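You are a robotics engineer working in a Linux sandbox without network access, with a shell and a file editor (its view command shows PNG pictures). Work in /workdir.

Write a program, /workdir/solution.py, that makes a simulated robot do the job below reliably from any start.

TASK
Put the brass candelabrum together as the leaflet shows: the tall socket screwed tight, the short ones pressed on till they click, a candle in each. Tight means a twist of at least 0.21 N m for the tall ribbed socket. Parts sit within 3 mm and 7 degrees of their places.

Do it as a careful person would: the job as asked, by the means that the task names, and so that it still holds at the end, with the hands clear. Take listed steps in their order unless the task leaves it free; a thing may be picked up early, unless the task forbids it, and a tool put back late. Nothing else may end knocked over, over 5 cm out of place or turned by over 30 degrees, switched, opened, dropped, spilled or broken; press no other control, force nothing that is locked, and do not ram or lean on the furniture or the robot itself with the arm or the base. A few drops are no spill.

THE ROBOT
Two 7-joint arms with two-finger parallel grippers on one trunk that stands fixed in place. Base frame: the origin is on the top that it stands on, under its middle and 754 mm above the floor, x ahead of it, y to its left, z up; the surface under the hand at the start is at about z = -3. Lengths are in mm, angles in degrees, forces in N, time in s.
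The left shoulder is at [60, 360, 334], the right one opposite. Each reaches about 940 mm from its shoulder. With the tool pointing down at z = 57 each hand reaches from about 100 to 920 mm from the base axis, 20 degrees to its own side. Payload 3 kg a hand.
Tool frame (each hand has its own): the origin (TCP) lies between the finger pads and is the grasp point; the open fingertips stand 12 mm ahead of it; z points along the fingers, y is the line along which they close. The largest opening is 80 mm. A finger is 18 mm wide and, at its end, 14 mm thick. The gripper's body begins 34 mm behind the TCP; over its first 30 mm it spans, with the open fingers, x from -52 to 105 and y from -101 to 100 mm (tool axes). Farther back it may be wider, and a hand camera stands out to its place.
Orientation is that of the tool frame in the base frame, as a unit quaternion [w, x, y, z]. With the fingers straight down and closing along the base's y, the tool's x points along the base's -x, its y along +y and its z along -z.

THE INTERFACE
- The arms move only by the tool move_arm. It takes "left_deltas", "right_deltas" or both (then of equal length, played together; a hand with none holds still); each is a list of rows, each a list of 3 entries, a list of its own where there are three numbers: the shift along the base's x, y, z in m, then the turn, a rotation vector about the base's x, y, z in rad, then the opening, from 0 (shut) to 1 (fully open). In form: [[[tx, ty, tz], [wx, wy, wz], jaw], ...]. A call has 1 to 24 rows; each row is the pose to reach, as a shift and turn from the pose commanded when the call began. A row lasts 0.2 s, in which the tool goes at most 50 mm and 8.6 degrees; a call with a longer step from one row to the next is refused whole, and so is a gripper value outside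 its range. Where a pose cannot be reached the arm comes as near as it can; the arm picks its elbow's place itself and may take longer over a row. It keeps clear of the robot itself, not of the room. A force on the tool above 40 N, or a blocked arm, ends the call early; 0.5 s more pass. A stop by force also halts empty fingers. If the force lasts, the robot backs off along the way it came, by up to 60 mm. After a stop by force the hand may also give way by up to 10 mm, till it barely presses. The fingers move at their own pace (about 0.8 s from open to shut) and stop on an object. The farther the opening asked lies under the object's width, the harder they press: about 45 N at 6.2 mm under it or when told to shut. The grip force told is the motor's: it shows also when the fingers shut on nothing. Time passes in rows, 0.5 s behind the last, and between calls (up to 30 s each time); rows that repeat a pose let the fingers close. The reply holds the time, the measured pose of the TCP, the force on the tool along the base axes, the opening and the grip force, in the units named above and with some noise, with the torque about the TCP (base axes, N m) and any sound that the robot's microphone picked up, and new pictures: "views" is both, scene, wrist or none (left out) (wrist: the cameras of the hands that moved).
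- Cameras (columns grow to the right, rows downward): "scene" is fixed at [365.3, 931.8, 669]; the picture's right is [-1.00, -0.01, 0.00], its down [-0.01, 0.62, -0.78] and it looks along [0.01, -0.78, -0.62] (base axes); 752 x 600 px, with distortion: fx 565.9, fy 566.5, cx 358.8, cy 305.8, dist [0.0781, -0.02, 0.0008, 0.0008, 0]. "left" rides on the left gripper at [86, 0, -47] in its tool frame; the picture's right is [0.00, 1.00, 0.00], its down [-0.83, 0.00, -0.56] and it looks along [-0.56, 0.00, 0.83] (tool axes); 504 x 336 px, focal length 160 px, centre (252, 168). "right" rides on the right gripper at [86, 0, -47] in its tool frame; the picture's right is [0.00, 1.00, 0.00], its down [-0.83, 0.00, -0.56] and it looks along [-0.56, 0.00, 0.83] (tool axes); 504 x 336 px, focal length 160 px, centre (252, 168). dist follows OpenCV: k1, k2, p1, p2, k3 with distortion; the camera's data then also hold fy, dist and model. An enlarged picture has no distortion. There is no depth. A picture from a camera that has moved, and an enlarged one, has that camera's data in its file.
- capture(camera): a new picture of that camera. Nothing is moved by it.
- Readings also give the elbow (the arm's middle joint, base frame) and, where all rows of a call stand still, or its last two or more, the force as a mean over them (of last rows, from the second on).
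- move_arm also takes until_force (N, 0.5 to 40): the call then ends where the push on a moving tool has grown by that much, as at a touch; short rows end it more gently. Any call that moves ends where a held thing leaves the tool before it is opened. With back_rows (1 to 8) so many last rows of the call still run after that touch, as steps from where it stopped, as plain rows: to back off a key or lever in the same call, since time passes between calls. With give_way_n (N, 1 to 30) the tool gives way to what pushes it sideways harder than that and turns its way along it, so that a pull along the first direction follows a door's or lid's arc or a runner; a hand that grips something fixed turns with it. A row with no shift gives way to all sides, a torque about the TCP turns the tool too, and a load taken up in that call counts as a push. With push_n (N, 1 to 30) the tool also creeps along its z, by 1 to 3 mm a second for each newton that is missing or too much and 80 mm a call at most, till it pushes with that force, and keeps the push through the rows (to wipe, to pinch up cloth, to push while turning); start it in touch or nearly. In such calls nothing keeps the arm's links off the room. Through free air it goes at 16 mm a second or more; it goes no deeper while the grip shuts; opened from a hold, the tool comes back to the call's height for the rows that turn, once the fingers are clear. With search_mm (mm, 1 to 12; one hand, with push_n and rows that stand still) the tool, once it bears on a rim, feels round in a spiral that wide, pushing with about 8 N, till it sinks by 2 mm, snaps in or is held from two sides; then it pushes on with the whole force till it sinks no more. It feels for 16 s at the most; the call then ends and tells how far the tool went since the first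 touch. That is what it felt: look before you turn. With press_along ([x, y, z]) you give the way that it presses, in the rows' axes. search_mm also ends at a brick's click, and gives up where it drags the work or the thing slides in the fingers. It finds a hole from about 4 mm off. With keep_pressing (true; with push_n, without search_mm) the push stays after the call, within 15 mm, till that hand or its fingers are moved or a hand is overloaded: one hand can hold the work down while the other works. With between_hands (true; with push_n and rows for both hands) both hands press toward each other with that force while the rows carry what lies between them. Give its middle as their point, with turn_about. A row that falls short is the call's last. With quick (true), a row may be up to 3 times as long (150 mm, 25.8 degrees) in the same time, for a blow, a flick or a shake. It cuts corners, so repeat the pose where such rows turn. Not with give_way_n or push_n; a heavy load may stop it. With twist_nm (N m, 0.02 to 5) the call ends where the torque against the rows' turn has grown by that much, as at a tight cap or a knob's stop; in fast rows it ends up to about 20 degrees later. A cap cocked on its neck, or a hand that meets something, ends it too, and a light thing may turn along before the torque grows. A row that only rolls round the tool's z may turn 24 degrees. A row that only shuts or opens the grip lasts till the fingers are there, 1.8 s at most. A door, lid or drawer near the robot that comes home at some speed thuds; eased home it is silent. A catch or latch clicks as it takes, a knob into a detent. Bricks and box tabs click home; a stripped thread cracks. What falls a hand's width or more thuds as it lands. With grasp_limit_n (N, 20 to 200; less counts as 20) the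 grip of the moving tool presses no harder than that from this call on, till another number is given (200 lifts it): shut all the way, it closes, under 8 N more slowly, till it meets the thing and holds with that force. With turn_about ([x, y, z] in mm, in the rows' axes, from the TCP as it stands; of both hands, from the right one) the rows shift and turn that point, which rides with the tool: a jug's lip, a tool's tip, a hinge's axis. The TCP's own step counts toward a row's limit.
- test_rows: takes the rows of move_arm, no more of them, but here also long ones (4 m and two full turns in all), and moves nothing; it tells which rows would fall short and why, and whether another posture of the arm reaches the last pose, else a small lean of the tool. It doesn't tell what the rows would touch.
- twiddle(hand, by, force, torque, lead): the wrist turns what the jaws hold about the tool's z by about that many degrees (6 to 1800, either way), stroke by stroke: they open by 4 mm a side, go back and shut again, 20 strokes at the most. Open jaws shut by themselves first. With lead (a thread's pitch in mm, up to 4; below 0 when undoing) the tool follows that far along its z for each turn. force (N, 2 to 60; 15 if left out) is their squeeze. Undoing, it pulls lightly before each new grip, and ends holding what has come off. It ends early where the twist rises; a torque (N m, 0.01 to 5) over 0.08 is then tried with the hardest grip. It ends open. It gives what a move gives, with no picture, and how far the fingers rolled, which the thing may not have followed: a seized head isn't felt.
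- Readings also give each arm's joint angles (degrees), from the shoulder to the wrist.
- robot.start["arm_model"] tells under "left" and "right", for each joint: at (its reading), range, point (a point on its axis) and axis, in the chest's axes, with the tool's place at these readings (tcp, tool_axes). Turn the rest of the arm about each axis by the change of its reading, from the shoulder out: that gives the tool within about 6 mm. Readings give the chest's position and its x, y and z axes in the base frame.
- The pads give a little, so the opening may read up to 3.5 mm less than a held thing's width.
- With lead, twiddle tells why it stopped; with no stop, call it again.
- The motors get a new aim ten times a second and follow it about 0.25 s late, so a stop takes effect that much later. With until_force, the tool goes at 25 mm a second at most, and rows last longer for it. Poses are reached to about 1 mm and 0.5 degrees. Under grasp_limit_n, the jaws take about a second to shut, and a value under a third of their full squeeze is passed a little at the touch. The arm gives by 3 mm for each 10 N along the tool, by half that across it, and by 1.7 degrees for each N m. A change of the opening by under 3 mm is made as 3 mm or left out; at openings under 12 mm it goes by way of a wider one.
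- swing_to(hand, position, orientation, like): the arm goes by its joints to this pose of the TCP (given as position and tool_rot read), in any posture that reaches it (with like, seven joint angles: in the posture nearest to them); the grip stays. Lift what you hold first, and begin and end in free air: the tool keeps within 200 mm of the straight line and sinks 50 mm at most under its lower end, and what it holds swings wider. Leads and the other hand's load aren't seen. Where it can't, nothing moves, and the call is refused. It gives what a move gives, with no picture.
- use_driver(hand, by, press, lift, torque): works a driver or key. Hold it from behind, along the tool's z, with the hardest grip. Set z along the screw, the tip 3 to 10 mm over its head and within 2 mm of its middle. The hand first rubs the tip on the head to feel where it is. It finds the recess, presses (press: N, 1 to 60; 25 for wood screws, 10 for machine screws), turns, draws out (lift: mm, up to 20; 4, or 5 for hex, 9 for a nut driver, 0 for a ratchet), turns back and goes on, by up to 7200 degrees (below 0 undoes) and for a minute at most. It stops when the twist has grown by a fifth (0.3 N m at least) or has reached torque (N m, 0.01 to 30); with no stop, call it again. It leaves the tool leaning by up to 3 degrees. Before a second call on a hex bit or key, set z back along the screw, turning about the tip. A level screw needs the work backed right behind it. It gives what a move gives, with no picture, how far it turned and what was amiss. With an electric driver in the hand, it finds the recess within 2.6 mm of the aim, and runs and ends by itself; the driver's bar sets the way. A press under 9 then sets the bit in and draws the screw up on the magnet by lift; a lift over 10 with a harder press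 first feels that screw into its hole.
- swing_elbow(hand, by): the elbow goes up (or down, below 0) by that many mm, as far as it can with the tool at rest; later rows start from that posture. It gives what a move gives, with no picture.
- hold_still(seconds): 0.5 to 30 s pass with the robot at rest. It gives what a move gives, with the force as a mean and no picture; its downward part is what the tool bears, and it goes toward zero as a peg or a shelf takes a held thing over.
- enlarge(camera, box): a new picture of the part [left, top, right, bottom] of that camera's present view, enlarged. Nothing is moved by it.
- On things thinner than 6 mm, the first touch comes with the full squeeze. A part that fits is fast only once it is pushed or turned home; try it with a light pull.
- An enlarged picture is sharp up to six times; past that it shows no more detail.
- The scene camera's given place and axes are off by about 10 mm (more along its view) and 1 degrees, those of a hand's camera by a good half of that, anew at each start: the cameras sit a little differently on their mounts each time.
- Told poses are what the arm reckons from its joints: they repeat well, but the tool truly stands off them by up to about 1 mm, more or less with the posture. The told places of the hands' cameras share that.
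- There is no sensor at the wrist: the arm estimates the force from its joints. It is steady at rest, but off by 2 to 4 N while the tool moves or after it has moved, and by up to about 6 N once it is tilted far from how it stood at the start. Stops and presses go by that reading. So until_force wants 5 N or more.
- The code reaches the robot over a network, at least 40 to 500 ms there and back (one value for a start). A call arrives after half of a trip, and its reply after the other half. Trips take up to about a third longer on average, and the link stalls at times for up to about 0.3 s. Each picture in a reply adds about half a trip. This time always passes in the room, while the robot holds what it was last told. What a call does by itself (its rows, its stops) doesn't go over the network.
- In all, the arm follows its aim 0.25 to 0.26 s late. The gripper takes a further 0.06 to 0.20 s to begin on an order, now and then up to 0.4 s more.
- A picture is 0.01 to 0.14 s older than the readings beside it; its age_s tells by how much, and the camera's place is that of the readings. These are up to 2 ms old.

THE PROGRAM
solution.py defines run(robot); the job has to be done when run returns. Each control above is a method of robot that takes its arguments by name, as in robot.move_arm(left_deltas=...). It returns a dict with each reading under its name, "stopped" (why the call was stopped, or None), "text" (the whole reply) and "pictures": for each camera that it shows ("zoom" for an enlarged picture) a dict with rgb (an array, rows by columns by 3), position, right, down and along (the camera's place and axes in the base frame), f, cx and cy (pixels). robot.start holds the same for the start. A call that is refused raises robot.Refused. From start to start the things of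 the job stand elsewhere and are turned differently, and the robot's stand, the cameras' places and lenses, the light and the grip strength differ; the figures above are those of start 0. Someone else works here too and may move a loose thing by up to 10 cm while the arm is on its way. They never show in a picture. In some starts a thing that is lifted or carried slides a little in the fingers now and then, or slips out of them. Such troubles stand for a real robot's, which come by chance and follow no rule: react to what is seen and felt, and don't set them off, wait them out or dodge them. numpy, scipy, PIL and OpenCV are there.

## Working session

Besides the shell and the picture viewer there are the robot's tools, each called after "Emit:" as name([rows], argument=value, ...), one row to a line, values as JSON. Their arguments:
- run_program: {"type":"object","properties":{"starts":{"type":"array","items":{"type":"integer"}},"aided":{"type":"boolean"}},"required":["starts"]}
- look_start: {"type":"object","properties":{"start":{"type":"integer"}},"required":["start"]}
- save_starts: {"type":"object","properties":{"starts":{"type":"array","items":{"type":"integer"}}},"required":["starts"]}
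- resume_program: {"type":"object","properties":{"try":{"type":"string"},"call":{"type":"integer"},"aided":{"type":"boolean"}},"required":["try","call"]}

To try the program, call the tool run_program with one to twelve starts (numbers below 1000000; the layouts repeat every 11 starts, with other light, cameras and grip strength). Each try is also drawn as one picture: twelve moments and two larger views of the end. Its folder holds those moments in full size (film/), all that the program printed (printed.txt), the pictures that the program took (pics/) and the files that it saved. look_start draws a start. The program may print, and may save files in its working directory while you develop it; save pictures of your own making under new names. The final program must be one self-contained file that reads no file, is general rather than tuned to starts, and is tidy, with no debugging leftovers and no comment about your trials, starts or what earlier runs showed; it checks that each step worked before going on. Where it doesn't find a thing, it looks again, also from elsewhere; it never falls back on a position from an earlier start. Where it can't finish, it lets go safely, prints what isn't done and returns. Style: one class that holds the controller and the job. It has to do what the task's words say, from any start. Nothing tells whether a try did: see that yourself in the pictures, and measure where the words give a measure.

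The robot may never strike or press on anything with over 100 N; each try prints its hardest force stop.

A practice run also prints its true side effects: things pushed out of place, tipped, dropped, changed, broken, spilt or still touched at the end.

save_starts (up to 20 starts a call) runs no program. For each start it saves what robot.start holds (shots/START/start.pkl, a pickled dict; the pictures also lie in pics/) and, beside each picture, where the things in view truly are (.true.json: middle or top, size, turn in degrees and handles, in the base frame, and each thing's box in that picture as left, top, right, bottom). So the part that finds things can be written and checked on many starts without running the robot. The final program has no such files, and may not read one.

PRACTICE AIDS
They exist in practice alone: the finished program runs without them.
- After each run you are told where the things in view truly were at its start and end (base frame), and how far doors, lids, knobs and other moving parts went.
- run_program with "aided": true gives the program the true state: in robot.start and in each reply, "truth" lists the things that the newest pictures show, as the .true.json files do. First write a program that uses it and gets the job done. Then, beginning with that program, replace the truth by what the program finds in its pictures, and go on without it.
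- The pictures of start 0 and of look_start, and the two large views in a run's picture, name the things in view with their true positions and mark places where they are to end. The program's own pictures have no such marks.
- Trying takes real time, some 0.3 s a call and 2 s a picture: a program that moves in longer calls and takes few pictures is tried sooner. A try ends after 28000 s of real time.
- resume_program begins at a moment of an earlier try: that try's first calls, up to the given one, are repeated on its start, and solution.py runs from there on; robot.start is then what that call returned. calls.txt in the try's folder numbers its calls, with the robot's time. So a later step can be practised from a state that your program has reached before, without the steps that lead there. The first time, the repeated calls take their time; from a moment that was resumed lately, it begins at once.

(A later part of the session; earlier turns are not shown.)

Emit:
run_program(starts=[89,90,91,92,93,94,95,96,97,98,99,100])

```text
start 89: the program ran to its end; ended at 3147 s after 2139 calls; force stops 0; side effects: none; picture: runs/069_start89/film.png
truly, at the start (base frame, mm): candelabrum foot middle [217.0, 102.0, 81.0], turned -35.0 degrees; tall column middle [321.0, 506.0, 38.0], turned -99.0 degrees; brass ball middle [221.0, 529.0, 18.0], turned -105.0 degrees; curved arm middle [439.0, 387.0, 18.0], turned -99.0 degrees; curved arm middle [378.0, 396.0, 18.0], turned -99.0 degrees; drip pan middle [315.0, 432.0, 8.0], turned -99.0 degrees; short candle middle [371.0, -75.0, 53.0], turned -98.0 degrees; drip pan middle [303.0, 358.0, 8.0], turned -99.0 degrees; short candle middle [364.0, -126.0, 53.0], turned -98.0 degrees; drip pan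 middle [199.0, 437.0, 6.0], turned -33.0 degrees; short candle middle [357.0, -178.0, 53.0], turned -98.0 degrees; drip pan middle [202.0, 342.0, 8.0], turned 159.0 degrees; short candle middle [350.0, -229.0, 53.0], turned -98.0 degrees; drip pan middle [175.0, -181.0, 8.0], turned -61.0 degrees; short candle middle [343.0, -281.0, 53.0], turned -98.0 degrees; tall ribbed socket middle [424.0, -234.0, 10.0], turned -1.0 degrees
truly, at the end (base frame, mm): candelabrum foot middle [218.0, 102.0, 81.0], turned -35.0 degrees; tall column middle [217.0, 102.0, 58.0], turned -163.0 degrees; brass ball middle [218.0, 102.0, 140.0], turned 115.0 degrees; curved arm middle [217.0, 102.0, 108.0], turned -35.0 degrees; curved arm middle [217.0, 102.0, 124.0], turned -127.0 degrees; drip pan middle [135.0, 159.0, 114.0], turned -125.0 degrees; short candle middle [300.0, 45.0, 178.0], turned -140.0 degrees; drip pan middle [217.0, 102.0, 160.0], turned -41.0 degrees; short candle middle [157.0, 22.0, 194.0], turned 173.0 degrees; drip pan middle [157.0, 22.0, 130.0], turned -11.0 degrees; short candle middle [277.0, 182.0, 194.0], turned -21.0 degrees; drip pan middle [277.0, 181.0, 130.0], turned 29.0 degrees; short candle middle [137.0, 160.0, 179.0], turned -140.0 degrees; drip pan middle [300.0, 45.0, 114.0], turned -66.0 degrees; short candle middle [218.0, 102.0, 240.0], turned -125.0 degrees; tall ribbed socket middle [218.0, 102.0, 186.0], turned 42.0 degrees
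The tall socket is tight at 0.27 N m.

start 90: the program ran to its end; ended at 2111 s after 1458 calls; force stops 0; side effects: none; picture: runs/069_start90/film.png
truly, at the start (base frame, mm): candelabrum foot middle [226.0, -7.0, 79.0], turned 156.0 degrees; tall column middle [311.0, 376.0, 36.0], turned -95.0 degrees; brass ball middle [218.0, 454.0, 9.0], turned 176.0 degrees; curved arm middle [437.0, 265.0, 16.0], turned -95.0 degrees; curved arm middle [375.0, 271.0, 16.0], turned -95.0 degrees; drip pan middle [205.0, 222.0, 6.0], turned -122.0 degrees; short candle middle [392.0, -199.0, 51.0], turned -95.0 degrees; drip pan middle [303.0, 227.0, 6.0], turned -95.0 degrees; short candle middle [388.0, -250.0, 51.0], turned -95.0 degrees; drip pan middle [232.0, 363.0, 6.0], turned 169.0 degrees; short candle middle [384.0, -302.0, 51.0], turned -95.0 degrees; drip pan middle [278.0, 137.0, 4.0], turned -147.0 degrees; short candle middle [379.0, -354.0, 51.0], turned -95.0 degrees; short candle middle [375.0, -406.0, 51.0], turned -95.0 degrees; tall ribbed socket middle [328.0, -213.0, 18.0], turned -173.0 degrees; short socket middle [273.0, -244.0, 16.0], turned 47.0 degrees
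truly, at the end (base frame, mm): candelabrum foot middle [226.0, -7.0, 79.0], turned 156.0 degrees; tall column middle [226.0, -7.0, 56.0], turned -30.0 degrees; brass ball middle [225.0, -7.0, 138.0], turned 39.0 degrees; curved arm middle [226.0, -7.0, 122.0], turned -114.0 degrees; curved arm middle [226.0, -7.0, 106.0], turned -25.0 degrees; drip pan middle [227.0, -7.0, 158.0], turned -101.0 degrees; short candle middle [136.0, 36.0, 176.0], turned -41.0 degrees; drip pan middle [135.0, 35.0, 112.0], turned -150.0 degrees; short candle middle [317.0, -49.0, 176.0], turned -41.0 degrees; drip pan middle [187.0, -98.0, 128.0], turned -95.0 degrees; short candle middle [186.0, -99.0, 192.0], turned -129.0 degrees; drip pan middle [266.0, 84.0, 128.0], turned -72.0 degrees; short candle middle [266.0, 85.0, 192.0], turned -99.0 degrees; drip pan middle [316.0, -50.0, 112.0], turned -23.0 degrees; short candle middle [226.0, -7.0, 238.0], turned 6.0 degrees; tall ribbed socket middle [226.0, -7.0, 184.0], turned -36.0 degrees
The tall socket is tight at 0.25 N m.

start 91: the program ran to its end; ended at 1920 s after 1133 calls; force stops 0; side effects: none; picture: runs/069_start91/film.png
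truly, at the start (base frame, mm): candelabrum foot middle [296.0, 114.0, 81.0], turned -159.0 degrees; tall column middle [262.0, 520.0, 39.0], turned 156.0 degrees; brass ball middle [151.0, 545.0, 9.0], turned -168.0 degrees; curved arm middle [419.0, 389.0, 19.0], turned -91.0 degrees; curved arm middle [357.0, 390.0, 19.0], turned -91.0 degrees; drip pan middle [290.0, 416.0, 8.0], turned -91.0 degrees; short candle middle [409.0, -76.0, 54.0], turned -91.0 degrees; drip pan middle [289.0, 341.0, 8.0], turned -91.0 degrees; short candle middle [409.0, -128.0, 54.0], turned -91.0 degrees; drip pan middle [208.0, 406.0, 8.0], turned -90.0 degrees; short candle middle [408.0, -180.0, 54.0], turned -91.0 degrees; drip pan middle [270.0, 259.0, 8.0], turned -5.0 degrees; short candle middle [407.0, -232.0, 54.0], turned -91.0 degrees; drip pan middle [185.0, -103.0, 8.0], turned 39.0 degrees; short candle middle [407.0, -284.0, 54.0], turned -91.0 degrees; tall ribbed socket middle [345.0, -65.0, 20.0], turned 104.0 degrees
truly, at the end (base frame, mm): candelabrum foot middle [297.0, 115.0, 81.0], turned -159.0 degrees; tall column middle [296.0, 115.0, 59.0], turned 40.0 degrees; brass ball middle [297.0, 115.0, 141.0], turned 124.0 degrees; curved arm middle [296.0, 115.0, 125.0], turned -68.0 degrees; curved arm middle [297.0, 115.0, 109.0], turned -159.0 degrees; drip pan middle [334.0, 21.0, 130.0], turned 21.0 degrees; short candle middle [204.0, 79.0, 179.0], turned -114.0 degrees; drip pan middle [203.0, 78.0, 114.0], turned -24.0 degrees; short candle middle [390.0, 151.0, 179.0], turned -55.0 degrees; drip pan middle [259.0, 207.0, 130.0], turned -24.0 degrees; short candle middle [333.0, 22.0, 195.0], turned -83.0 degrees; drip pan middle [296.0, 114.0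, 160.0], turned 1.0 degrees; short candle middle [259.0, 207.0, 195.0], turned -39.0 degrees; drip pan middle [390.0, 151.0, 114.0], turned 106.0 degrees; short candle middle [297.0, 115.0, 241.0], turned -83.0 degrees; tall ribbed socket middle [297.0, 115.0, 187.0], turned -40.0 degrees
The tall socket is tight at 0.30 N m.

start 92: the program ran to its end; ended at 2274 s after 1260 calls; force stops 0; side effects: none; picture: runs/069_start92/film.png
truly, at the start (base frame, mm): candelabrum foot middle [239.0, 5.0, 81.0], turned -3.0 degrees; tall column middle [217.0, 455.0, 29.0], turned 132.0 degrees; brass ball middle [206.0, 398.0, 19.0], turned -90.0 degrees; curved arm middle [412.0, 300.0, 18.0], turned -90.0 degrees; curved arm middle [350.0, 299.0, 18.0], turned -90.0 degrees; drip pan middle [281.0, 324.0, 8.0], turned -90.0 degrees; short candle middle [434.0, -164.0, 54.0], turned -90.0 degrees; drip pan middle [280.0, 208.0, 8.0], turned 74.0 degrees; short candle middle [433.0, -216.0, 54.0], turned -90.0 degrees; drip pan middle [163.0, 331.0, 5.0], turned 140.0 degrees; short candle middle [433.0, -268.0, 54.0], turned -90.0 degrees; drip pan middle [209.0, 226.0, 8.0], turned 60.0 degrees; short candle middle [433.0, -320.0, 54.0], turned -90.0 degrees; drip pan middle [128.0, -272.0, -2.0], turned -15.0 degrees; short candle middle [433.0, -372.0, 54.0], turned -90.0 degrees; tall ribbed socket middle [372.0, -146.0, 20.0], turned 145.0 degrees
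truly, at the end (base frame, mm): candelabrum foot middle [239.0, 5.0, 81.0], turned -3.0 degrees; tall column middle [239.0, 6.0, 59.0], turned -126.0 degrees; curved arm middle [239.0, 5.0, 124.0], turned -94.0 degrees; curved arm middle [239.0, 5.0, 108.0], turned 177.0 degrees; drip pan middle [339.0, -1.0, 114.0], turned -63.0 degrees; short candle middle [139.0, 11.0, 179.0], turned -168.0 degrees; drip pan middle [238.0, 5.0, 160.0], turned 25.0 degrees; short candle middle [339.0, 0.0, 179.0], turned -35.0 degrees; drip pan middle [246.0, 105.0, 130.0], turned -136.0 degrees; short candle middle [233.0, -94.0, 195.0], turned -49.0 degrees; drip pan middle [140.0, 11.0, 114.0], turned 57.0 degrees; short candle middle [245.0, 105.0, 195.0], turned -18.0 degrees; drip pan middle [232.0, -94.0, 130.0], turned 27.0 degrees; short candle middle [239.0, 6.0, 240.0], turned 12.0 degrees; tall ribbed socket middle [239.0, 5.0, 186.0], turned 1.0 degrees; short socket middle [245.0, 105.0, 149.0], turned 20.0 degrees
The tall socket is tight at 0.42 N m.

start 93: the program ran to its end; ended at 1798 s after 1103 calls; force stops 0; side effects: none; picture: runs/069_start93/film.png
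truly, at the start (base frame, mm): candelabrum foot middle [365.0, 78.0, 85.0], turned 157.0 degrees; tall column middle [241.0, 575.0, 33.0], turned 125.0 degrees; brass ball middle [328.0, 565.0, 16.0], turned -15.0 degrees; curved arm middle [477.0, 358.0, 23.0], turned -102.0 degrees; curved arm middle [398.0, 304.0, 23.0], turned 80.0 degrees; drip pan middle [428.0, 506.0, 12.0], turned -110.0 degrees; short candle middle [374.0, -86.0, 58.0], turned -102.0 degrees; drip pan middle [339.0, 337.0, 12.0], turned -102.0 degrees; short candle middle [363.0, -137.0, 58.0], turned -102.0 degrees; drip pan middle [269.0, 440.0, 12.0], turned 44.0 degrees; short candle middle [352.0, -188.0, 58.0], turned -102.0 degrees; drip pan middle [263.0, 359.0, 12.0], turned 39.0 degrees; short candle middle [342.0, -239.0, 58.0], turned -102.0 degrees; short candle middle [331.0, -289.0, 58.0], turned -102.0 degrees; short socket middle [273.0, -195.0, 23.0], turned -86.0 degrees; short socket middle [260.0, -278.0, 23.0], turned -76.0 degrees
truly, at the end (base frame, mm): candelabrum foot middle [365.0, 78.0, 85.0], turned 157.0 degrees; tall column middle [365.0, 77.0, 63.0], turned 73.0 degrees; brass ball middle [365.0, 78.0, 145.0], turned -104.0 degrees; curved arm middle [365.0, 78.0, 129.0], turned -114.0 degrees; curved arm middle [365.0, 78.0, 113.0], turned -23.0 degrees; drip pan middle [405.0, 169.0, 134.0], turned -134.0 degrees; short candle middle [273.0, 117.0, 183.0], turned -83.0 degrees; drip pan middle [365.0, 78.0, 164.0], turned -170.0 degrees; short candle middle [457.0, 39.0, 183.0], turned -53.0 degrees; drip pan middle [324.0, -14.0, 134.0], turned -70.0 degrees; short candle middle [325.0, -13.0, 199.0], turned -83.0 degrees; drip pan middle [457.0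, 38.0, 118.0], turned 1.0 degrees; short candle middle [405.0, 169.0, 199.0], turned -53.0 degrees; drip pan middle [274.0, 117.0, 118.0], turned -19.0 degrees; short candle middle [365.0, 78.0, 245.0], turned -127.0 degrees; tall ribbed socket middle [365.0, 78.0, 191.0], turned -33.0 degrees
The tall socket is tight at 0.43 N m.

start 94: the program ran to its end; ended at 3675 s after 2920 calls; force stops 0; side effects: none; picture: runs/069_start94/film.png
truly, at the start (base frame, mm): candelabrum foot middle [230.0, 119.0, 85.0], turned -118.0 degrees; tall column middle [125.0, 484.0, 32.0], turned 107.0 degrees; brass ball middle [261.0, 482.0, 22.0], turned -38.0 degrees; curved arm middle [397.0, 392.0, 22.0], turned -89.0 degrees; curved arm middle [335.0, 391.0, 22.0], turned -89.0 degrees; drip pan middle [267.0, 415.0, 12.0], turned -89.0 degrees; short candle middle [397.0, -74.0, 57.0], turned -89.0 degrees; drip pan middle [267.0, 340.0, 12.0], turned -89.0 degrees; short candle middle [398.0, -126.0, 57.0], turned -89.0 degrees; drip pan middle [197.0, 379.0, 12.0], turned -89.0 degrees; short candle middle [399.0, -178.0, 57.0], turned -89.0 degrees; drip pan middle [174.0, 292.0, 12.0], turned -154.0 degrees; short candle middle [399.0, -230.0, 57.0], turned -89.0 degrees; drip pan middle [207.0, -91.0, 12.0], turned -89.0 degrees; short candle middle [400.0, -282.0, 57.0], turned -89.0 degrees; tall ribbed socket middle [268.0, -110.0, 24.0], turned 121.0 degrees
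truly, at the end (base frame, mm): candelabrum foot middle [230.0, 119.0, 85.0], turned -118.0 degrees; tall column middle [230.0, 119.0, 62.0], turned 35.0 degrees; brass ball middle [229.0, 119.0, 144.0], turned -142.0 degrees; curved arm middle [230.0, 119.0, 112.0], turned 152.0 degrees; curved arm middle [230.0, 119.0, 128.0], turned -118.0 degrees; drip pan middle [183.0, 31.0, 134.0], turned -27.0 degrees; short candle middle [147.0, 249.0, 8.0], turned 47.0 degrees; drip pan middle [230.0, 118.0, 164.0], turned -43.0 degrees; short candle middle [398.0, -126.0, 57.0], turned -89.0 degrees; drip pan middle [276.0, 208.0, 134.0], turned -128.0 degrees; short candle middle [399.0, -178.0, 57.0], turned -89.0 degrees; drip pan middle [318.0, 72.0, 118.0], turned -1.0 degrees; short candle middle [399.0, -230.0, 57.0], turned -89.0 degrees; drip pan middle [141.0, 166.0, 118.0], turned -177.0 degrees; short candle middle [400.0, -282.0, 57.0], turned -89.0 degrees; tall ribbed socket middle [230.0, 119.0, 190.0], turned -15.0 degrees
The tall socket is tight at 0.46 N m.
Not finished: no short socket is in sight. Not in place: 1 x short socket, 5 x candle.

start 95: the program ran to its end; ended at 1984 s after 1278 calls; force stops 0; side effects: none; picture: runs/069_start95/film.png
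truly, at the start (base frame, mm): candelabrum foot middle [250.0, 138.0, 83.0], turned 114.0 degrees; tall column middle [206.0, 523.0, 40.0], turned -27.0 degrees; brass ball middle [124.0, 507.0, 12.0], turned 19.0 degrees; curved arm middle [380.0, 407.0, 20.0], turned -91.0 degrees; curved arm middle [314.0, 365.0, 20.0], turned -97.0 degrees; drip pan middle [250.0, 433.0, 10.0], turned -91.0 degrees; short candle middle [371.0, -59.0, 55.0], turned -91.0 degrees; drip pan middle [224.0, 364.0, 10.0], turned 86.0 degrees; short candle middle [370.0, -111.0, 55.0], turned -91.0 degrees; drip pan middle [158.0, 426.0, 10.0], turned -176.0 degrees; short candle middle [370.0, -163.0, 55.0], turned -91.0 degrees; drip pan middle [169.0, 296.0, 10.0], turned 149.0 degrees; short candle middle [369.0, -215.0, 55.0], turned -91.0 degrees; short candle middle [369.0, -267.0, 55.0], turned -91.0 degrees; tall ribbed socket middle [317.0, -82.0, 22.0], turned -106.0 degrees; short socket middle [275.0, -153.0, 25.0], turned -91.0 degrees
truly, at the end (base frame, mm): candelabrum foot middle [250.0, 138.0, 83.0], turned 114.0 degrees; tall column middle [249.0, 138.0, 60.0], turned -137.0 degrees; brass ball middle [250.0, 138.0, 142.0], turned -16.0 degrees; curved arm middle [250.0, 138.0, 110.0], turned 25.0 degrees; curved arm middle [250.0, 138.0, 126.0], turned -68.0 degrees; drip pan middle [340.0, 180.0, 116.0], turned -66.0 degrees; short candle middle [159.0, 97.0, 180.0], turned -125.0 degrees; drip pan middle [159.0, 96.0, 116.0], turned -23.0 degrees; short candle middle [340.0, 180.0, 180.0], turned -95.0 degrees; drip pan middle [287.0, 45.0, 132.0], turned -54.0 degrees; short candle middle [288.0, 46.0, 196.0], turned -83.0 degrees; drip pan middle [212.0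, 230.0, 132.0], turned 171.0 degrees; short candle middle [211.0, 231.0, 196.0], turned -112.0 degrees; drip pan middle [250.0, 137.0, 162.0], turned -54.0 degrees; short candle middle [249.0, 138.0, 242.0], turned -50.0 degrees; tall ribbed socket middle [250.0, 138.0, 188.0], turned -51.0 degrees
The tall socket is tight at 0.40 N m.

start 96: the program ran to its end; ended at 3350 s after 2012 calls; force stops 0; side effects: none; picture: runs/069_start96/film.png
truly, at the start (base frame, mm): candelabrum foot middle [263.0, 109.0, 83.0], turned -109.0 degrees; tall column middle [262.0, 530.0, 40.0], turned 55.0 degrees; brass ball middle [201.0, 529.0, 20.0], turned -2.0 degrees; curved arm middle [422.0, 411.0, 20.0], turned -96.0 degrees; curved arm middle [360.0, 417.0, 20.0], turned -96.0 degrees; drip pan middle [295.0, 449.0, 10.0], turned -96.0 degrees; short candle middle [371.0, -52.0, 55.0], turned -96.0 degrees; drip pan middle [287.0, 374.0, 10.0], turned -96.0 degrees; short candle middle [366.0, -104.0, 55.0], turned -96.0 degrees; drip pan middle [189.0, 433.0, 10.0], turned -10.0 degrees; short candle middle [360.0, -156.0, 55.0], turned -96.0 degrees; drip pan middle [226.0, 291.0, 8.0], turned -50.0 degrees; short candle middle [355.0, -207.0, 55.0], turned -96.0 degrees; short candle middle [350.0, -259.0, 55.0], turned -96.0 degrees; tall ribbed socket middle [253.0, -68.0, 22.0], turned 89.0 degrees; short socket middle [310.0, -72.0, 20.0], turned -148.0 degrees
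truly, at the end (base frame, mm): candelabrum foot middle [263.0, 109.0, 83.0], turned -109.0 degrees; tall column middle [262.0, 109.0, 60.0], turned -20.0 degrees; brass ball middle [264.0, 109.0, 142.0], turned -115.0 degrees; curved arm middle [263.0, 110.0, 110.0], turned 160.0 degrees; curved arm middle [263.0, 109.0, 126.0], turned -109.0 degrees; drip pan middle [231.0, 15.0, 131.0], turned -159.0 degrees; short candle middle [169.0, 143.0, 180.0], turned -5.0 degrees; drip pan middle [169.0, 143.0, 116.0], turned -108.0 degrees; short candle middle [358.0, 76.0, 180.0], turned -124.0 degrees; drip pan middle [296.0, 204.0, 131.0], turned 26.0 degrees; short candle middle [230.0, 15.0, 196.0], turned -4.0 degrees; drip pan middle [263.0, 110.0, 161.0], turned -82.0 degrees; short candle middle [296.0, 204.0, 196.0], turned -19.0 degrees; drip pan middle [357.0, 77.0, 115.0], turned 41.0 degrees; short candle middle [263.0, 109.0, 242.0], turned -40.0 degrees; tall ribbed socket middle [263.0, 109.0, 188.0], turned -38.0 degrees
The tall socket is tight at 0.27 N m.

start 97: the program ran to its end; ended at 1963 s after 1365 calls; force stops 0; side effects: none; picture: runs/069_start97/film.png
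truly, at the start (base frame, mm): candelabrum foot middle [379.0, 153.0, 84.0], turned 178.0 degrees; tall column middle [311.0, 516.0, 41.0], turned -103.0 degrees; brass ball middle [188.0, 529.0, 15.0], turned 119.0 degrees; curved arm middle [435.0, 418.0, 21.0], turned -95.0 degrees; curved arm middle [373.0, 424.0, 21.0], turned -95.0 degrees; drip pan middle [314.0, 444.0, 11.0], turned -160.0 degrees; short candle middle [386.0, -46.0, 56.0], turned -95.0 degrees; drip pan middle [315.0, 371.0, 11.0], turned 78.0 degrees; short candle middle [381.0, -97.0, 56.0], turned -95.0 degrees; drip pan middle [219.0, 443.0, 11.0], turned 26.0 degrees; short candle middle [377.0, -149.0, 56.0], turned -95.0 degrees; drip pan middle [236.0, 333.0, 11.0], turned 142.0 degrees; short candle middle [372.0, -201.0, 56.0], turned -95.0 degrees; drip pan middle [254.0, -139.0, 11.0], turned -123.0 degrees; short candle middle [367.0, -253.0, 56.0], turned -95.0 degrees; tall ribbed socket middle [266.0, -9.0, 23.0], turned -154.0 degrees
truly, at the end (base frame, mm): candelabrum foot middle [379.0, 153.0, 84.0], turned 177.0 degrees; tall column middle [379.0, 152.0, 61.0], turned -166.0 degrees; brass ball middle [379.0, 152.0, 143.0], turned -15.0 degrees; curved arm middle [379.0, 152.0, 111.0], turned 177.0 degrees; curved arm middle [379.0, 153.0, 127.0], turned -92.0 degrees; drip pan middle [375.0, 53.0, 133.0], turned 168.0 degrees; short candle middle [279.0, 157.0, 181.0], turned -48.0 degrees; drip pan middle [279.0, 157.0, 117.0], turned 120.0 degrees; short candle middle [479.0, 148.0, 181.0], turned -78.0 degrees; drip pan middle [382.0, 253.0, 133.0], turned 9.0 degrees; short candle middle [375.0, 53.0, 197.0], turned -2.0 degrees; drip pan middle [479.0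, 149.0, 117.0], turned 125.0 degrees; short candle middle [382.0, 253.0, 197.0], turned -47.0 degrees; drip pan middle [380.0, 153.0, 163.0], turned -95.0 degrees; short candle middle [379.0, 152.0, 243.0], turned -4.0 degrees; tall ribbed socket middle [379.0, 153.0, 189.0], turned 9.0 degrees
The tall socket is tight at 0.49 N m.

start 98: the program ran to its end; ended at 2608 s after 1696 calls; force stops 0; side effects: none; picture: runs/069_start98/film.png
truly, at the start (base frame, mm): candelabrum foot middle [261.0, 118.0, 86.0], turned 51.0 degrees; tall column middle [250.0, 626.0, 15.0], turned -28.0 degrees; brass ball middle [265.0, 515.0, 24.0], turned -104.0 degrees; curved arm middle [440.0, 369.0, 23.0], turned -104.0 degrees; curved arm middle [380.0, 384.0, 23.0], turned -104.0 degrees; drip pan middle [320.0, 424.0, 13.0], turned -104.0 degrees; short candle middle [323.0, -82.0, 59.0], turned -104.0 degrees; drip pan middle [309.0, 337.0, 13.0], turned -171.0 degrees; short candle middle [310.0, -133.0, 59.0], turned -104.0 degrees; drip pan middle [243.0, 451.0, 13.0], turned 39.0 degrees; short candle middle [298.0, -183.0, 59.0], turned -104.0 degrees; drip pan middle [193.0, 362.0, 13.0], turned 15.0 degrees; short candle middle [285.0, -234.0, 59.0], turned -104.0 degrees; drip pan middle [97.0, -66.0, 13.0], turned -85.0 degrees; short candle middle [273.0, -284.0, 59.0], turned -104.0 degrees; tall ribbed socket middle [272.0, -86.0, 25.0], turned -85.0 degrees
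truly, at the end (base frame, mm): candelabrum foot middle [261.0, 118.0, 86.0], turned 51.0 degrees; tall column middle [261.0, 119.0, 64.0], turned 124.0 degrees; brass ball middle [261.0, 119.0, 145.0], turned -142.0 degrees; curved arm middle [261.0, 119.0, 113.0], turned -37.0 degrees; curved arm middle [261.0, 119.0, 129.0], turned 50.0 degrees; drip pan middle [182.0, 179.0, 119.0], turned -111.0 degrees; short candle middle [182.0, 179.0, 184.0], turned -67.0 degrees; drip pan middle [261.0, 118.0, 165.0], turned 121.0 degrees; short candle middle [341.0, 58.0, 183.0], turned -67.0 degrees; drip pan middle [197.0, 42.0, 135.0], turned -46.0 degrees; short candle middle [198.0, 42.0, 199.0], turned -159.0 degrees; drip pan middle [325.0, 195.0, 135.0], turned 5.0 degrees; short candle middle [325.0, 196.0, 199.0], turned 65.0 degrees; drip pan middle [341.0, 58.0, 119.0], turned -137.0 degrees; short candle middle [261.0, 118.0, 245.0], turned -82.0 degrees; tall ribbed socket middle [261.0, 118.0, 191.0], turned -19.0 degrees
The tall socket is tight at 0.49 N m.

start 99: the program ran to its end; ended at 2098 s after 1437 calls; force stops 0; side effects: none; picture: runs/069_start99/film.png
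truly, at the start (base frame, mm): candelabrum foot middle [377.0, 104.0, 85.0], turned -19.0 degrees; tall column middle [331.0, 477.0, 42.0], turned -99.0 degrees; brass ball middle [259.0, 553.0, 12.0], turned -135.0 degrees; curved arm middle [449.0, 358.0, 22.0], turned -99.0 degrees; curved arm middle [388.0, 367.0, 22.0], turned -99.0 degrees; drip pan middle [232.0, 289.0, 12.0], turned 140.0 degrees; short candle middle [381.0, -103.0, 57.0], turned -100.0 degrees; drip pan middle [323.0, 403.0, 12.0], turned -89.0 degrees; short candle middle [372.0, -155.0, 57.0], turned -100.0 degrees; drip pan middle [250.0, 378.0, 12.0], turned -99.0 degrees; short candle middle [363.0, -206.0, 57.0], turned -100.0 degrees; drip pan middle [306.0, 250.0, 12.0], turned -82.0 degrees; short candle middle [354.0, -257.0, 57.0], turned -100.0 degrees; drip pan middle [147.0, -272.0, 12.0], turned -179.0 degrees; short candle middle [345.0, -308.0, 57.0], turned -100.0 degrees; tall ribbed socket middle [316.0, -152.0, 24.0], turned -151.0 degrees
truly, at the end (base frame, mm): candelabrum foot middle [377.0, 103.0, 85.0], turned -19.0 degrees; tall column middle [378.0, 103.0, 62.0], turned -148.0 degrees; brass ball middle [377.0, 103.0, 144.0], turned 56.0 degrees; curved arm middle [377.0, 103.0, 112.0], turned 162.0 degrees; curved arm middle [377.0, 103.0, 128.0], turned -109.0 degrees; drip pan middle [283.0, 134.0, 118.0], turned 166.0 degrees; short candle middle [282.0, 134.0, 182.0], turned -108.0 degrees; drip pan middle [473.0, 71.0, 118.0], turned -78.0 degrees; drip pan middle [344.0, 9.0, 134.0], turned -41.0 degrees; short candle middle [344.0, 9.0, 198.0], turned -49.0 degrees; drip pan middle [377.0, 103.0, 163.0], turned -116.0 degrees; short candle middle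 [411.0, 197.0, 198.0], turned -73.0 degrees; drip pan middle [410.0, 197.0, 134.0], turned 10.0 degrees; short candle middle [378.0, 104.0, 244.0], turned -126.0 degrees; tall ribbed socket middle [377.0, 103.0, 190.0], turned 159.0 degrees; short socket middle [344.0, 9.0, 152.0], turned -51.0 degrees
The tall socket is tight at 0.58 N m.

start 100: the program ran to its end; ended at 3006 s after 1854 calls; force stops 0; side effects: none; picture: runs/069_start100/film.png
truly, at the start (base frame, mm): candelabrum foot middle [217.0, 102.0, 80.0], turned -35.0 degrees; tall column middle [321.0, 506.0, 37.0], turned -99.0 degrees; brass ball middle [221.0, 529.0, 17.0], turned -105.0 degrees; curved arm middle [439.0, 387.0, 17.0], turned -99.0 degrees; curved arm middle [378.0, 396.0, 17.0], turned -99.0 degrees; drip pan middle [315.0, 432.0, 7.0], turned -99.0 degrees; short candle middle [371.0, -75.0, 52.0], turned -98.0 degrees; drip pan middle [303.0, 358.0, 7.0], turned -99.0 degrees; short candle middle [364.0, -126.0, 52.0], turned -98.0 degrees; drip pan middle [199.0, 437.0, 5.0], turned -33.0 degrees; short candle middle [357.0, -178.0, 52.0], turned -98.0 degrees; drip pan middle [202.0, 342.0, 7.0], turned 159.0 degrees; short candle middle [350.0, -229.0, 52.0], turned -98.0 degrees; drip pan middle [175.0, -181.0, 7.0], turned -61.0 degrees; short candle middle [343.0, -281.0, 52.0], turned -98.0 degrees; tall ribbed socket middle [424.0, -234.0, 9.0], turned -1.0 degrees
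truly, at the end (base frame, mm): candelabrum foot middle [209.0, 111.0, 80.0], turned -30.0 degrees; tall column middle [210.0, 111.0, 57.0], turned 174.0 degrees; brass ball middle [209.0, 112.0, 139.0], turned 139.0 degrees; curved arm middle [209.0, 111.0, 123.0], turned -119.0 degrees; curved arm middle [209.0, 111.0, 107.0], turned -28.0 degrees; drip pan middle [298.0, 65.0, 113.0], turned -21.0 degrees; short candle middle [298.0, 64.0, 177.0], turned -132.0 degrees; drip pan middle [121.0, 158.0, 113.0], turned -112.0 degrees; short candle middle [161.0, 24.0, 193.0], turned -74.0 degrees; drip pan middle [259.0, 199.0, 129.0], turned -46.0 degrees; short candle middle [258.0, 199.0, 193.0], turned -74.0 degrees; drip pan middle [160.0, 24.0, 129.0], turned -134.0 degrees; short candle middle [121.0, 158.0, 177.0], turned 34.0 degrees; drip pan middle [209.0, 111.0, 159.0], turned -103.0 degrees; short candle middle [209.0, 111.0, 239.0], turned -147.0 degrees; tall ribbed socket middle [209.0, 111.0, 185.0], turned 24.0 degrees
The tall socket is tight at 0.56 N m.
```

View /workdir/runs/069_start99/film.png

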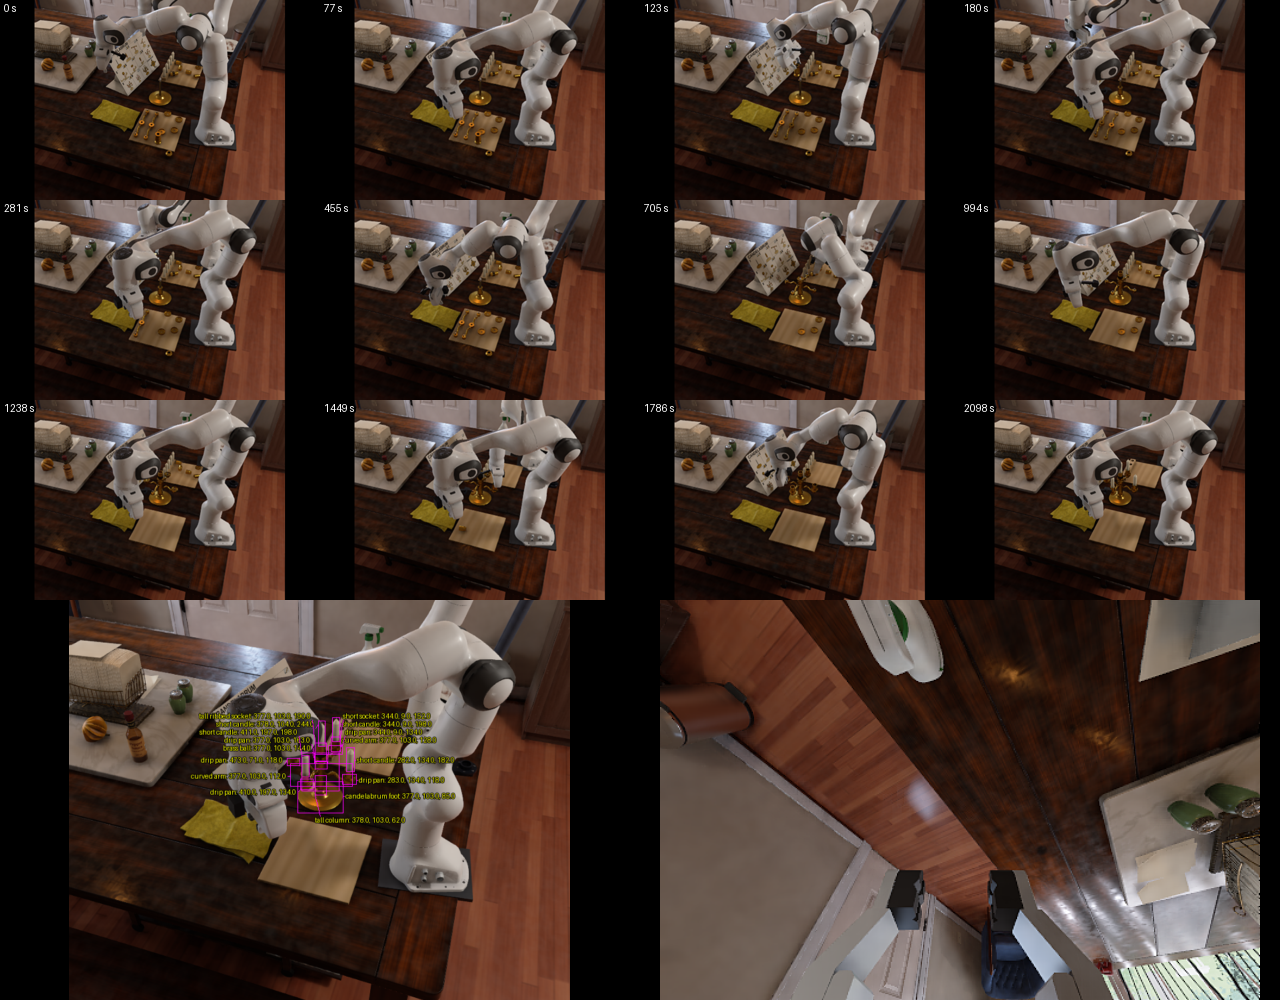

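View /workdir/runs/069_start94/film.png

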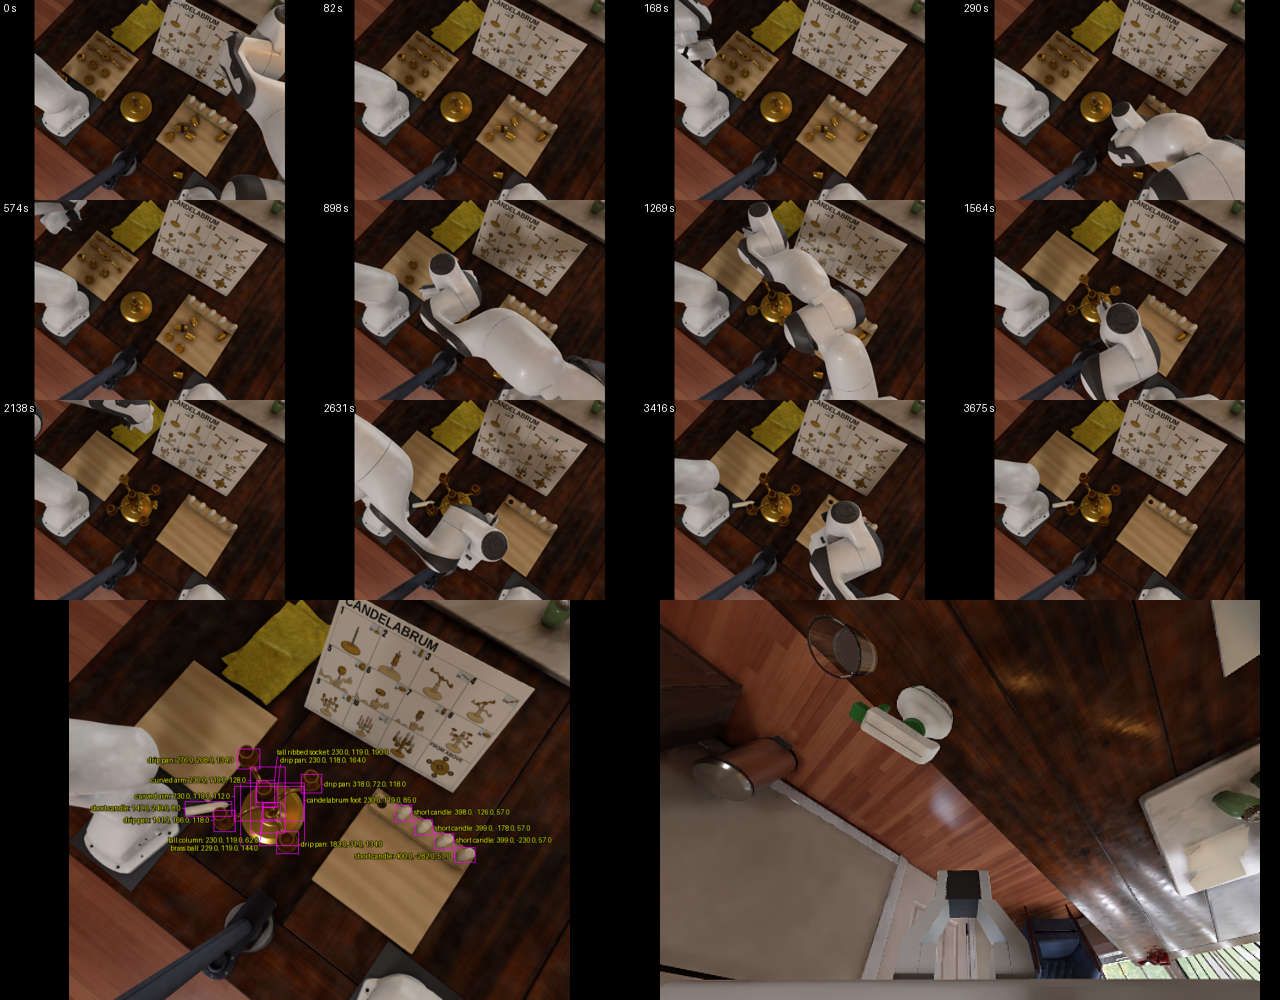

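```bash
cd /workdir; ls runs/069_start94 runs/069_start94/film; ls runs/069_start94/pics | wc -l; ls runs/069_start94/pics | sort -n | tail -3; sed -n 1,3p runs/069_start94/calls.txt; ls runs/069_start99/pics | sort -n | tail -3; cat runs/069_start94/pics/$(ls runs/069_start94/pics | sort -n | grep 'zoom.json' | tail -1)
```

```text
runs/069_start94:
calls.txt
film
film.png
pics
printed.txt
solution.py

runs/069_start94/film:
00_0s.png
01_82s.png
02_168s.png
03_290s.png
04_574s.png
05_898s.png
06_1269s.png
07_1564s.png
08_2138s.png
09_2631s.png
10_3416s.png
11_3675s.png
2300
2987_zoom.png
2990_zoom.json
2990_zoom.png
1 1.0 s move_arm
2 2.4 s move_arm
3 2.5 s test_rows
1494_zoom.png
1497_zoom.json
1497_zoom.png
{"position": [492.5, 415.6, 221.4], "right": [-0.8656, 0.5007, 0.0052], "down": [0.4401, 0.7558, 0.4849], "along": [0.2389, 0.422, -0.8745], "f": 612.1, "cx": 164.2, "cy": 400.9, "age_s": 0.053}
```

```bash
cd /workdir && cat > dev/mz.py <<'E'
import sys,glob,os,json,numpy as np,cv2
def pics(run):
    r='/workdir/runs/'+run
    L=[l.split() for l in open(r+'/calls.txt')]
    e=[(int(l[0]),float(l[1])) for l in L if l[-1]=='enlarge']
    F=sorted(glob.glob(r+'/pics/*zoom.png'),key=lambda f:int(os.path.basename(f).split('_')[0]))
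    return [(n,t,f) for (n,t),f in zip(e[len(e)-len(F):],F)]
if __name__=='__main__':
    run,a,b=sys.argv[1],int(sys.argv[2]),int(sys.argv[3]); w=int(sys.argv[5]) if sys.argv[5:] else 252
    P=pics(run); N={n for n,_,_ in P}
    P=[p for p in P if a<=p[0]<=b and not any(all(p[0]+k+j in N for j in range(6)) for k in range(-5,1))]
    ims=[]
    for n,t,f in P:
        im=cv2.resize(cv2.imread(f),(w,w*2//3),interpolation=cv2.INTER_AREA); im=np.clip(im*1.3,0,255).astype(np.uint8)
        cv2.putText(im,'%d t%.0f'%(n,t),(2,12),0,0.42,(0,255,0),1); ims.append(im)
    c=1512//w
    while len(ims)%c: ims.append(ims[0]*0)
    cv2.imwrite('/workdir/v/%s.png'%sys.argv[4],np.vstack([np.hstack(ims[i:i+c]) for i in range(0,len(ims),c)])); print(len(P))
E
python3 dev/mz.py 069_start99 1375 1440 a; awk '$2>2050 && $2<2700' runs/069_start94/calls.txt | sed -n '1p;$p'
```

```text
14
1404 2050.1 s move_arm
1949 2698.5 s test_rows
```

View /workdir/v/a.png

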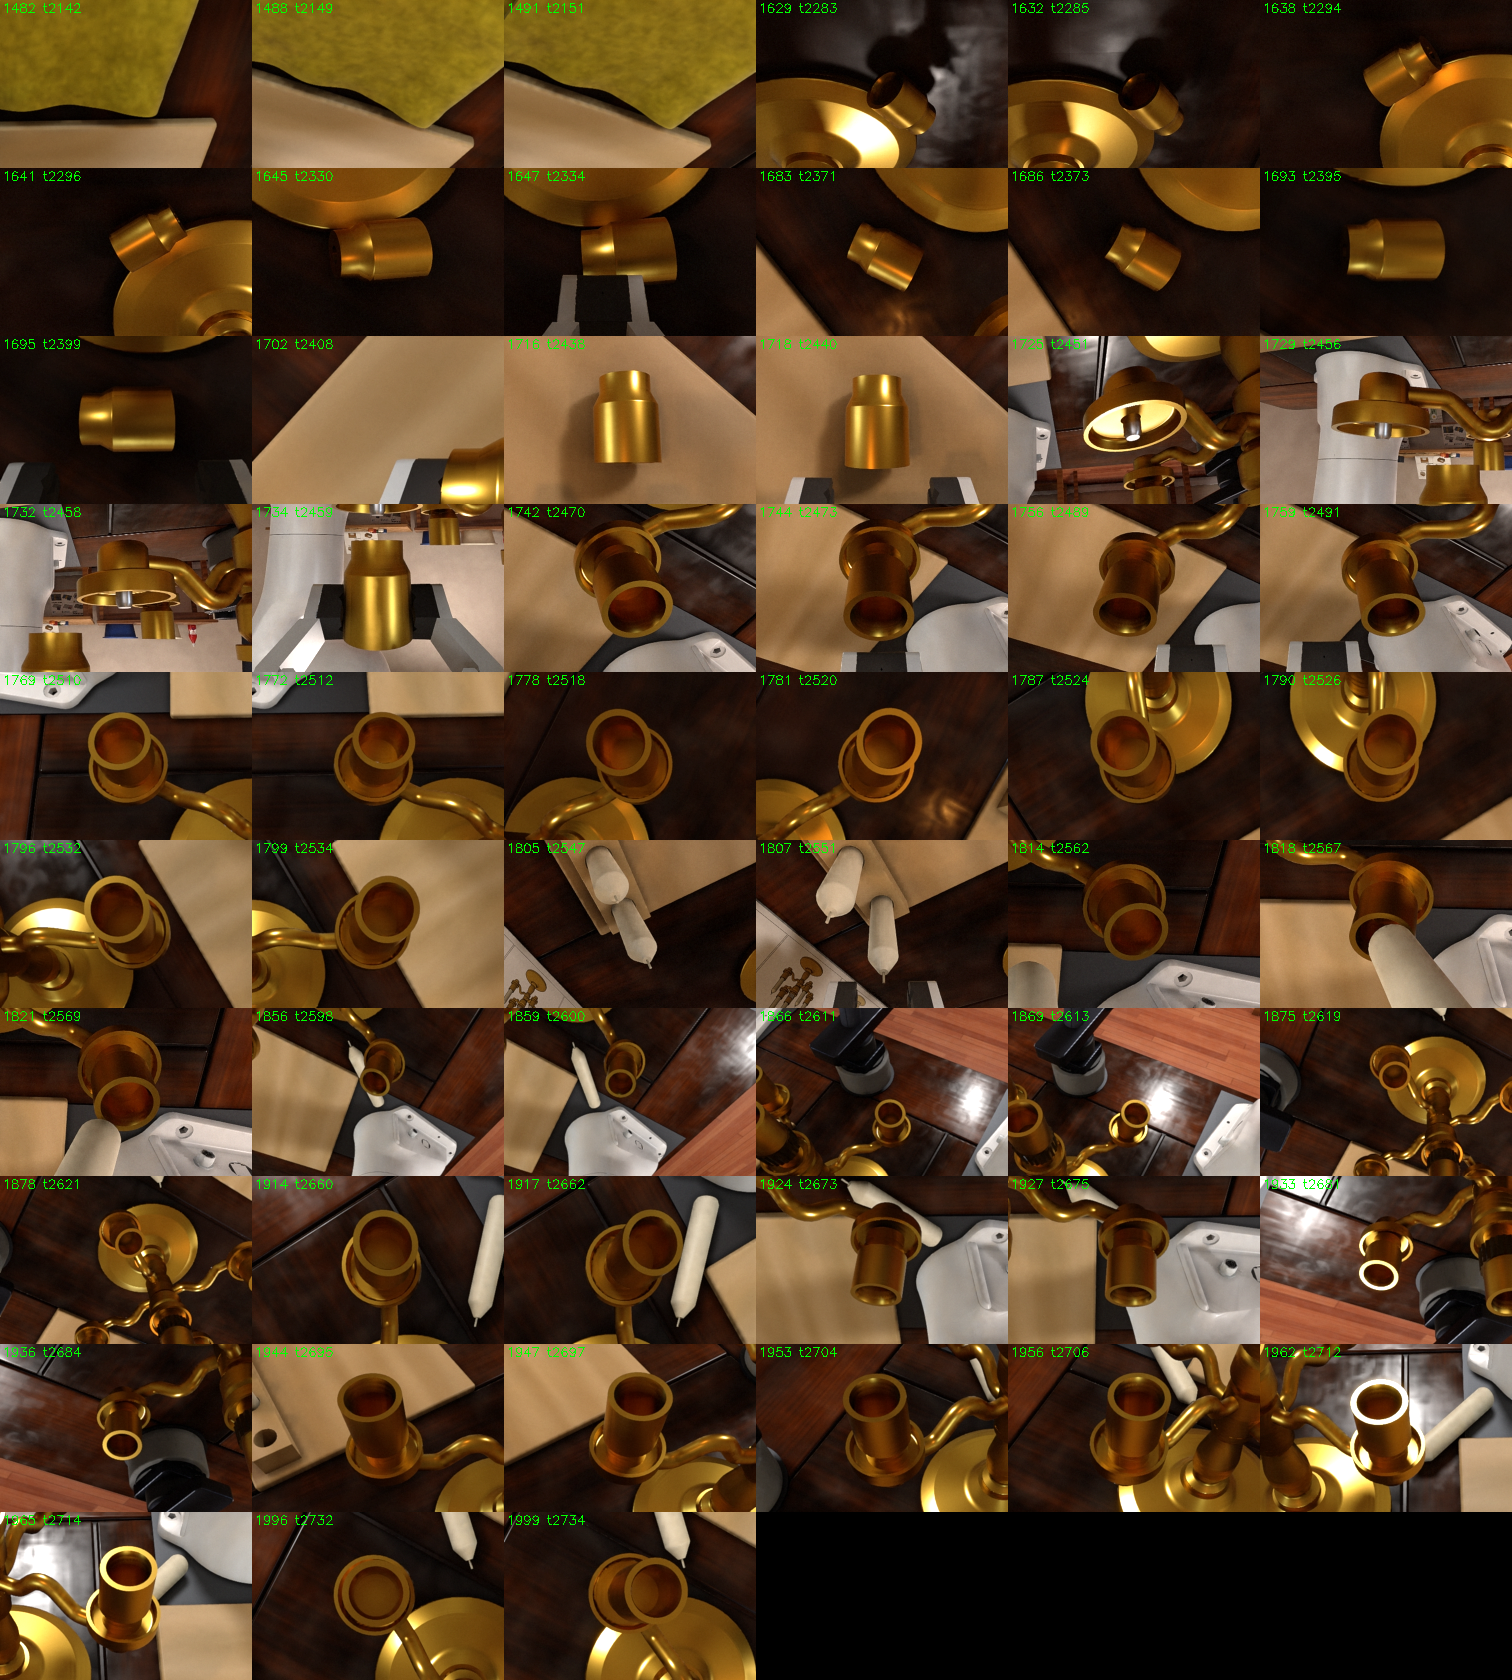

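```bash
cd /workdir && cmp solution.py dev/final_v69.py && python3 dev/mz.py 069_start94 1480 2000 a
```

```text
57
```

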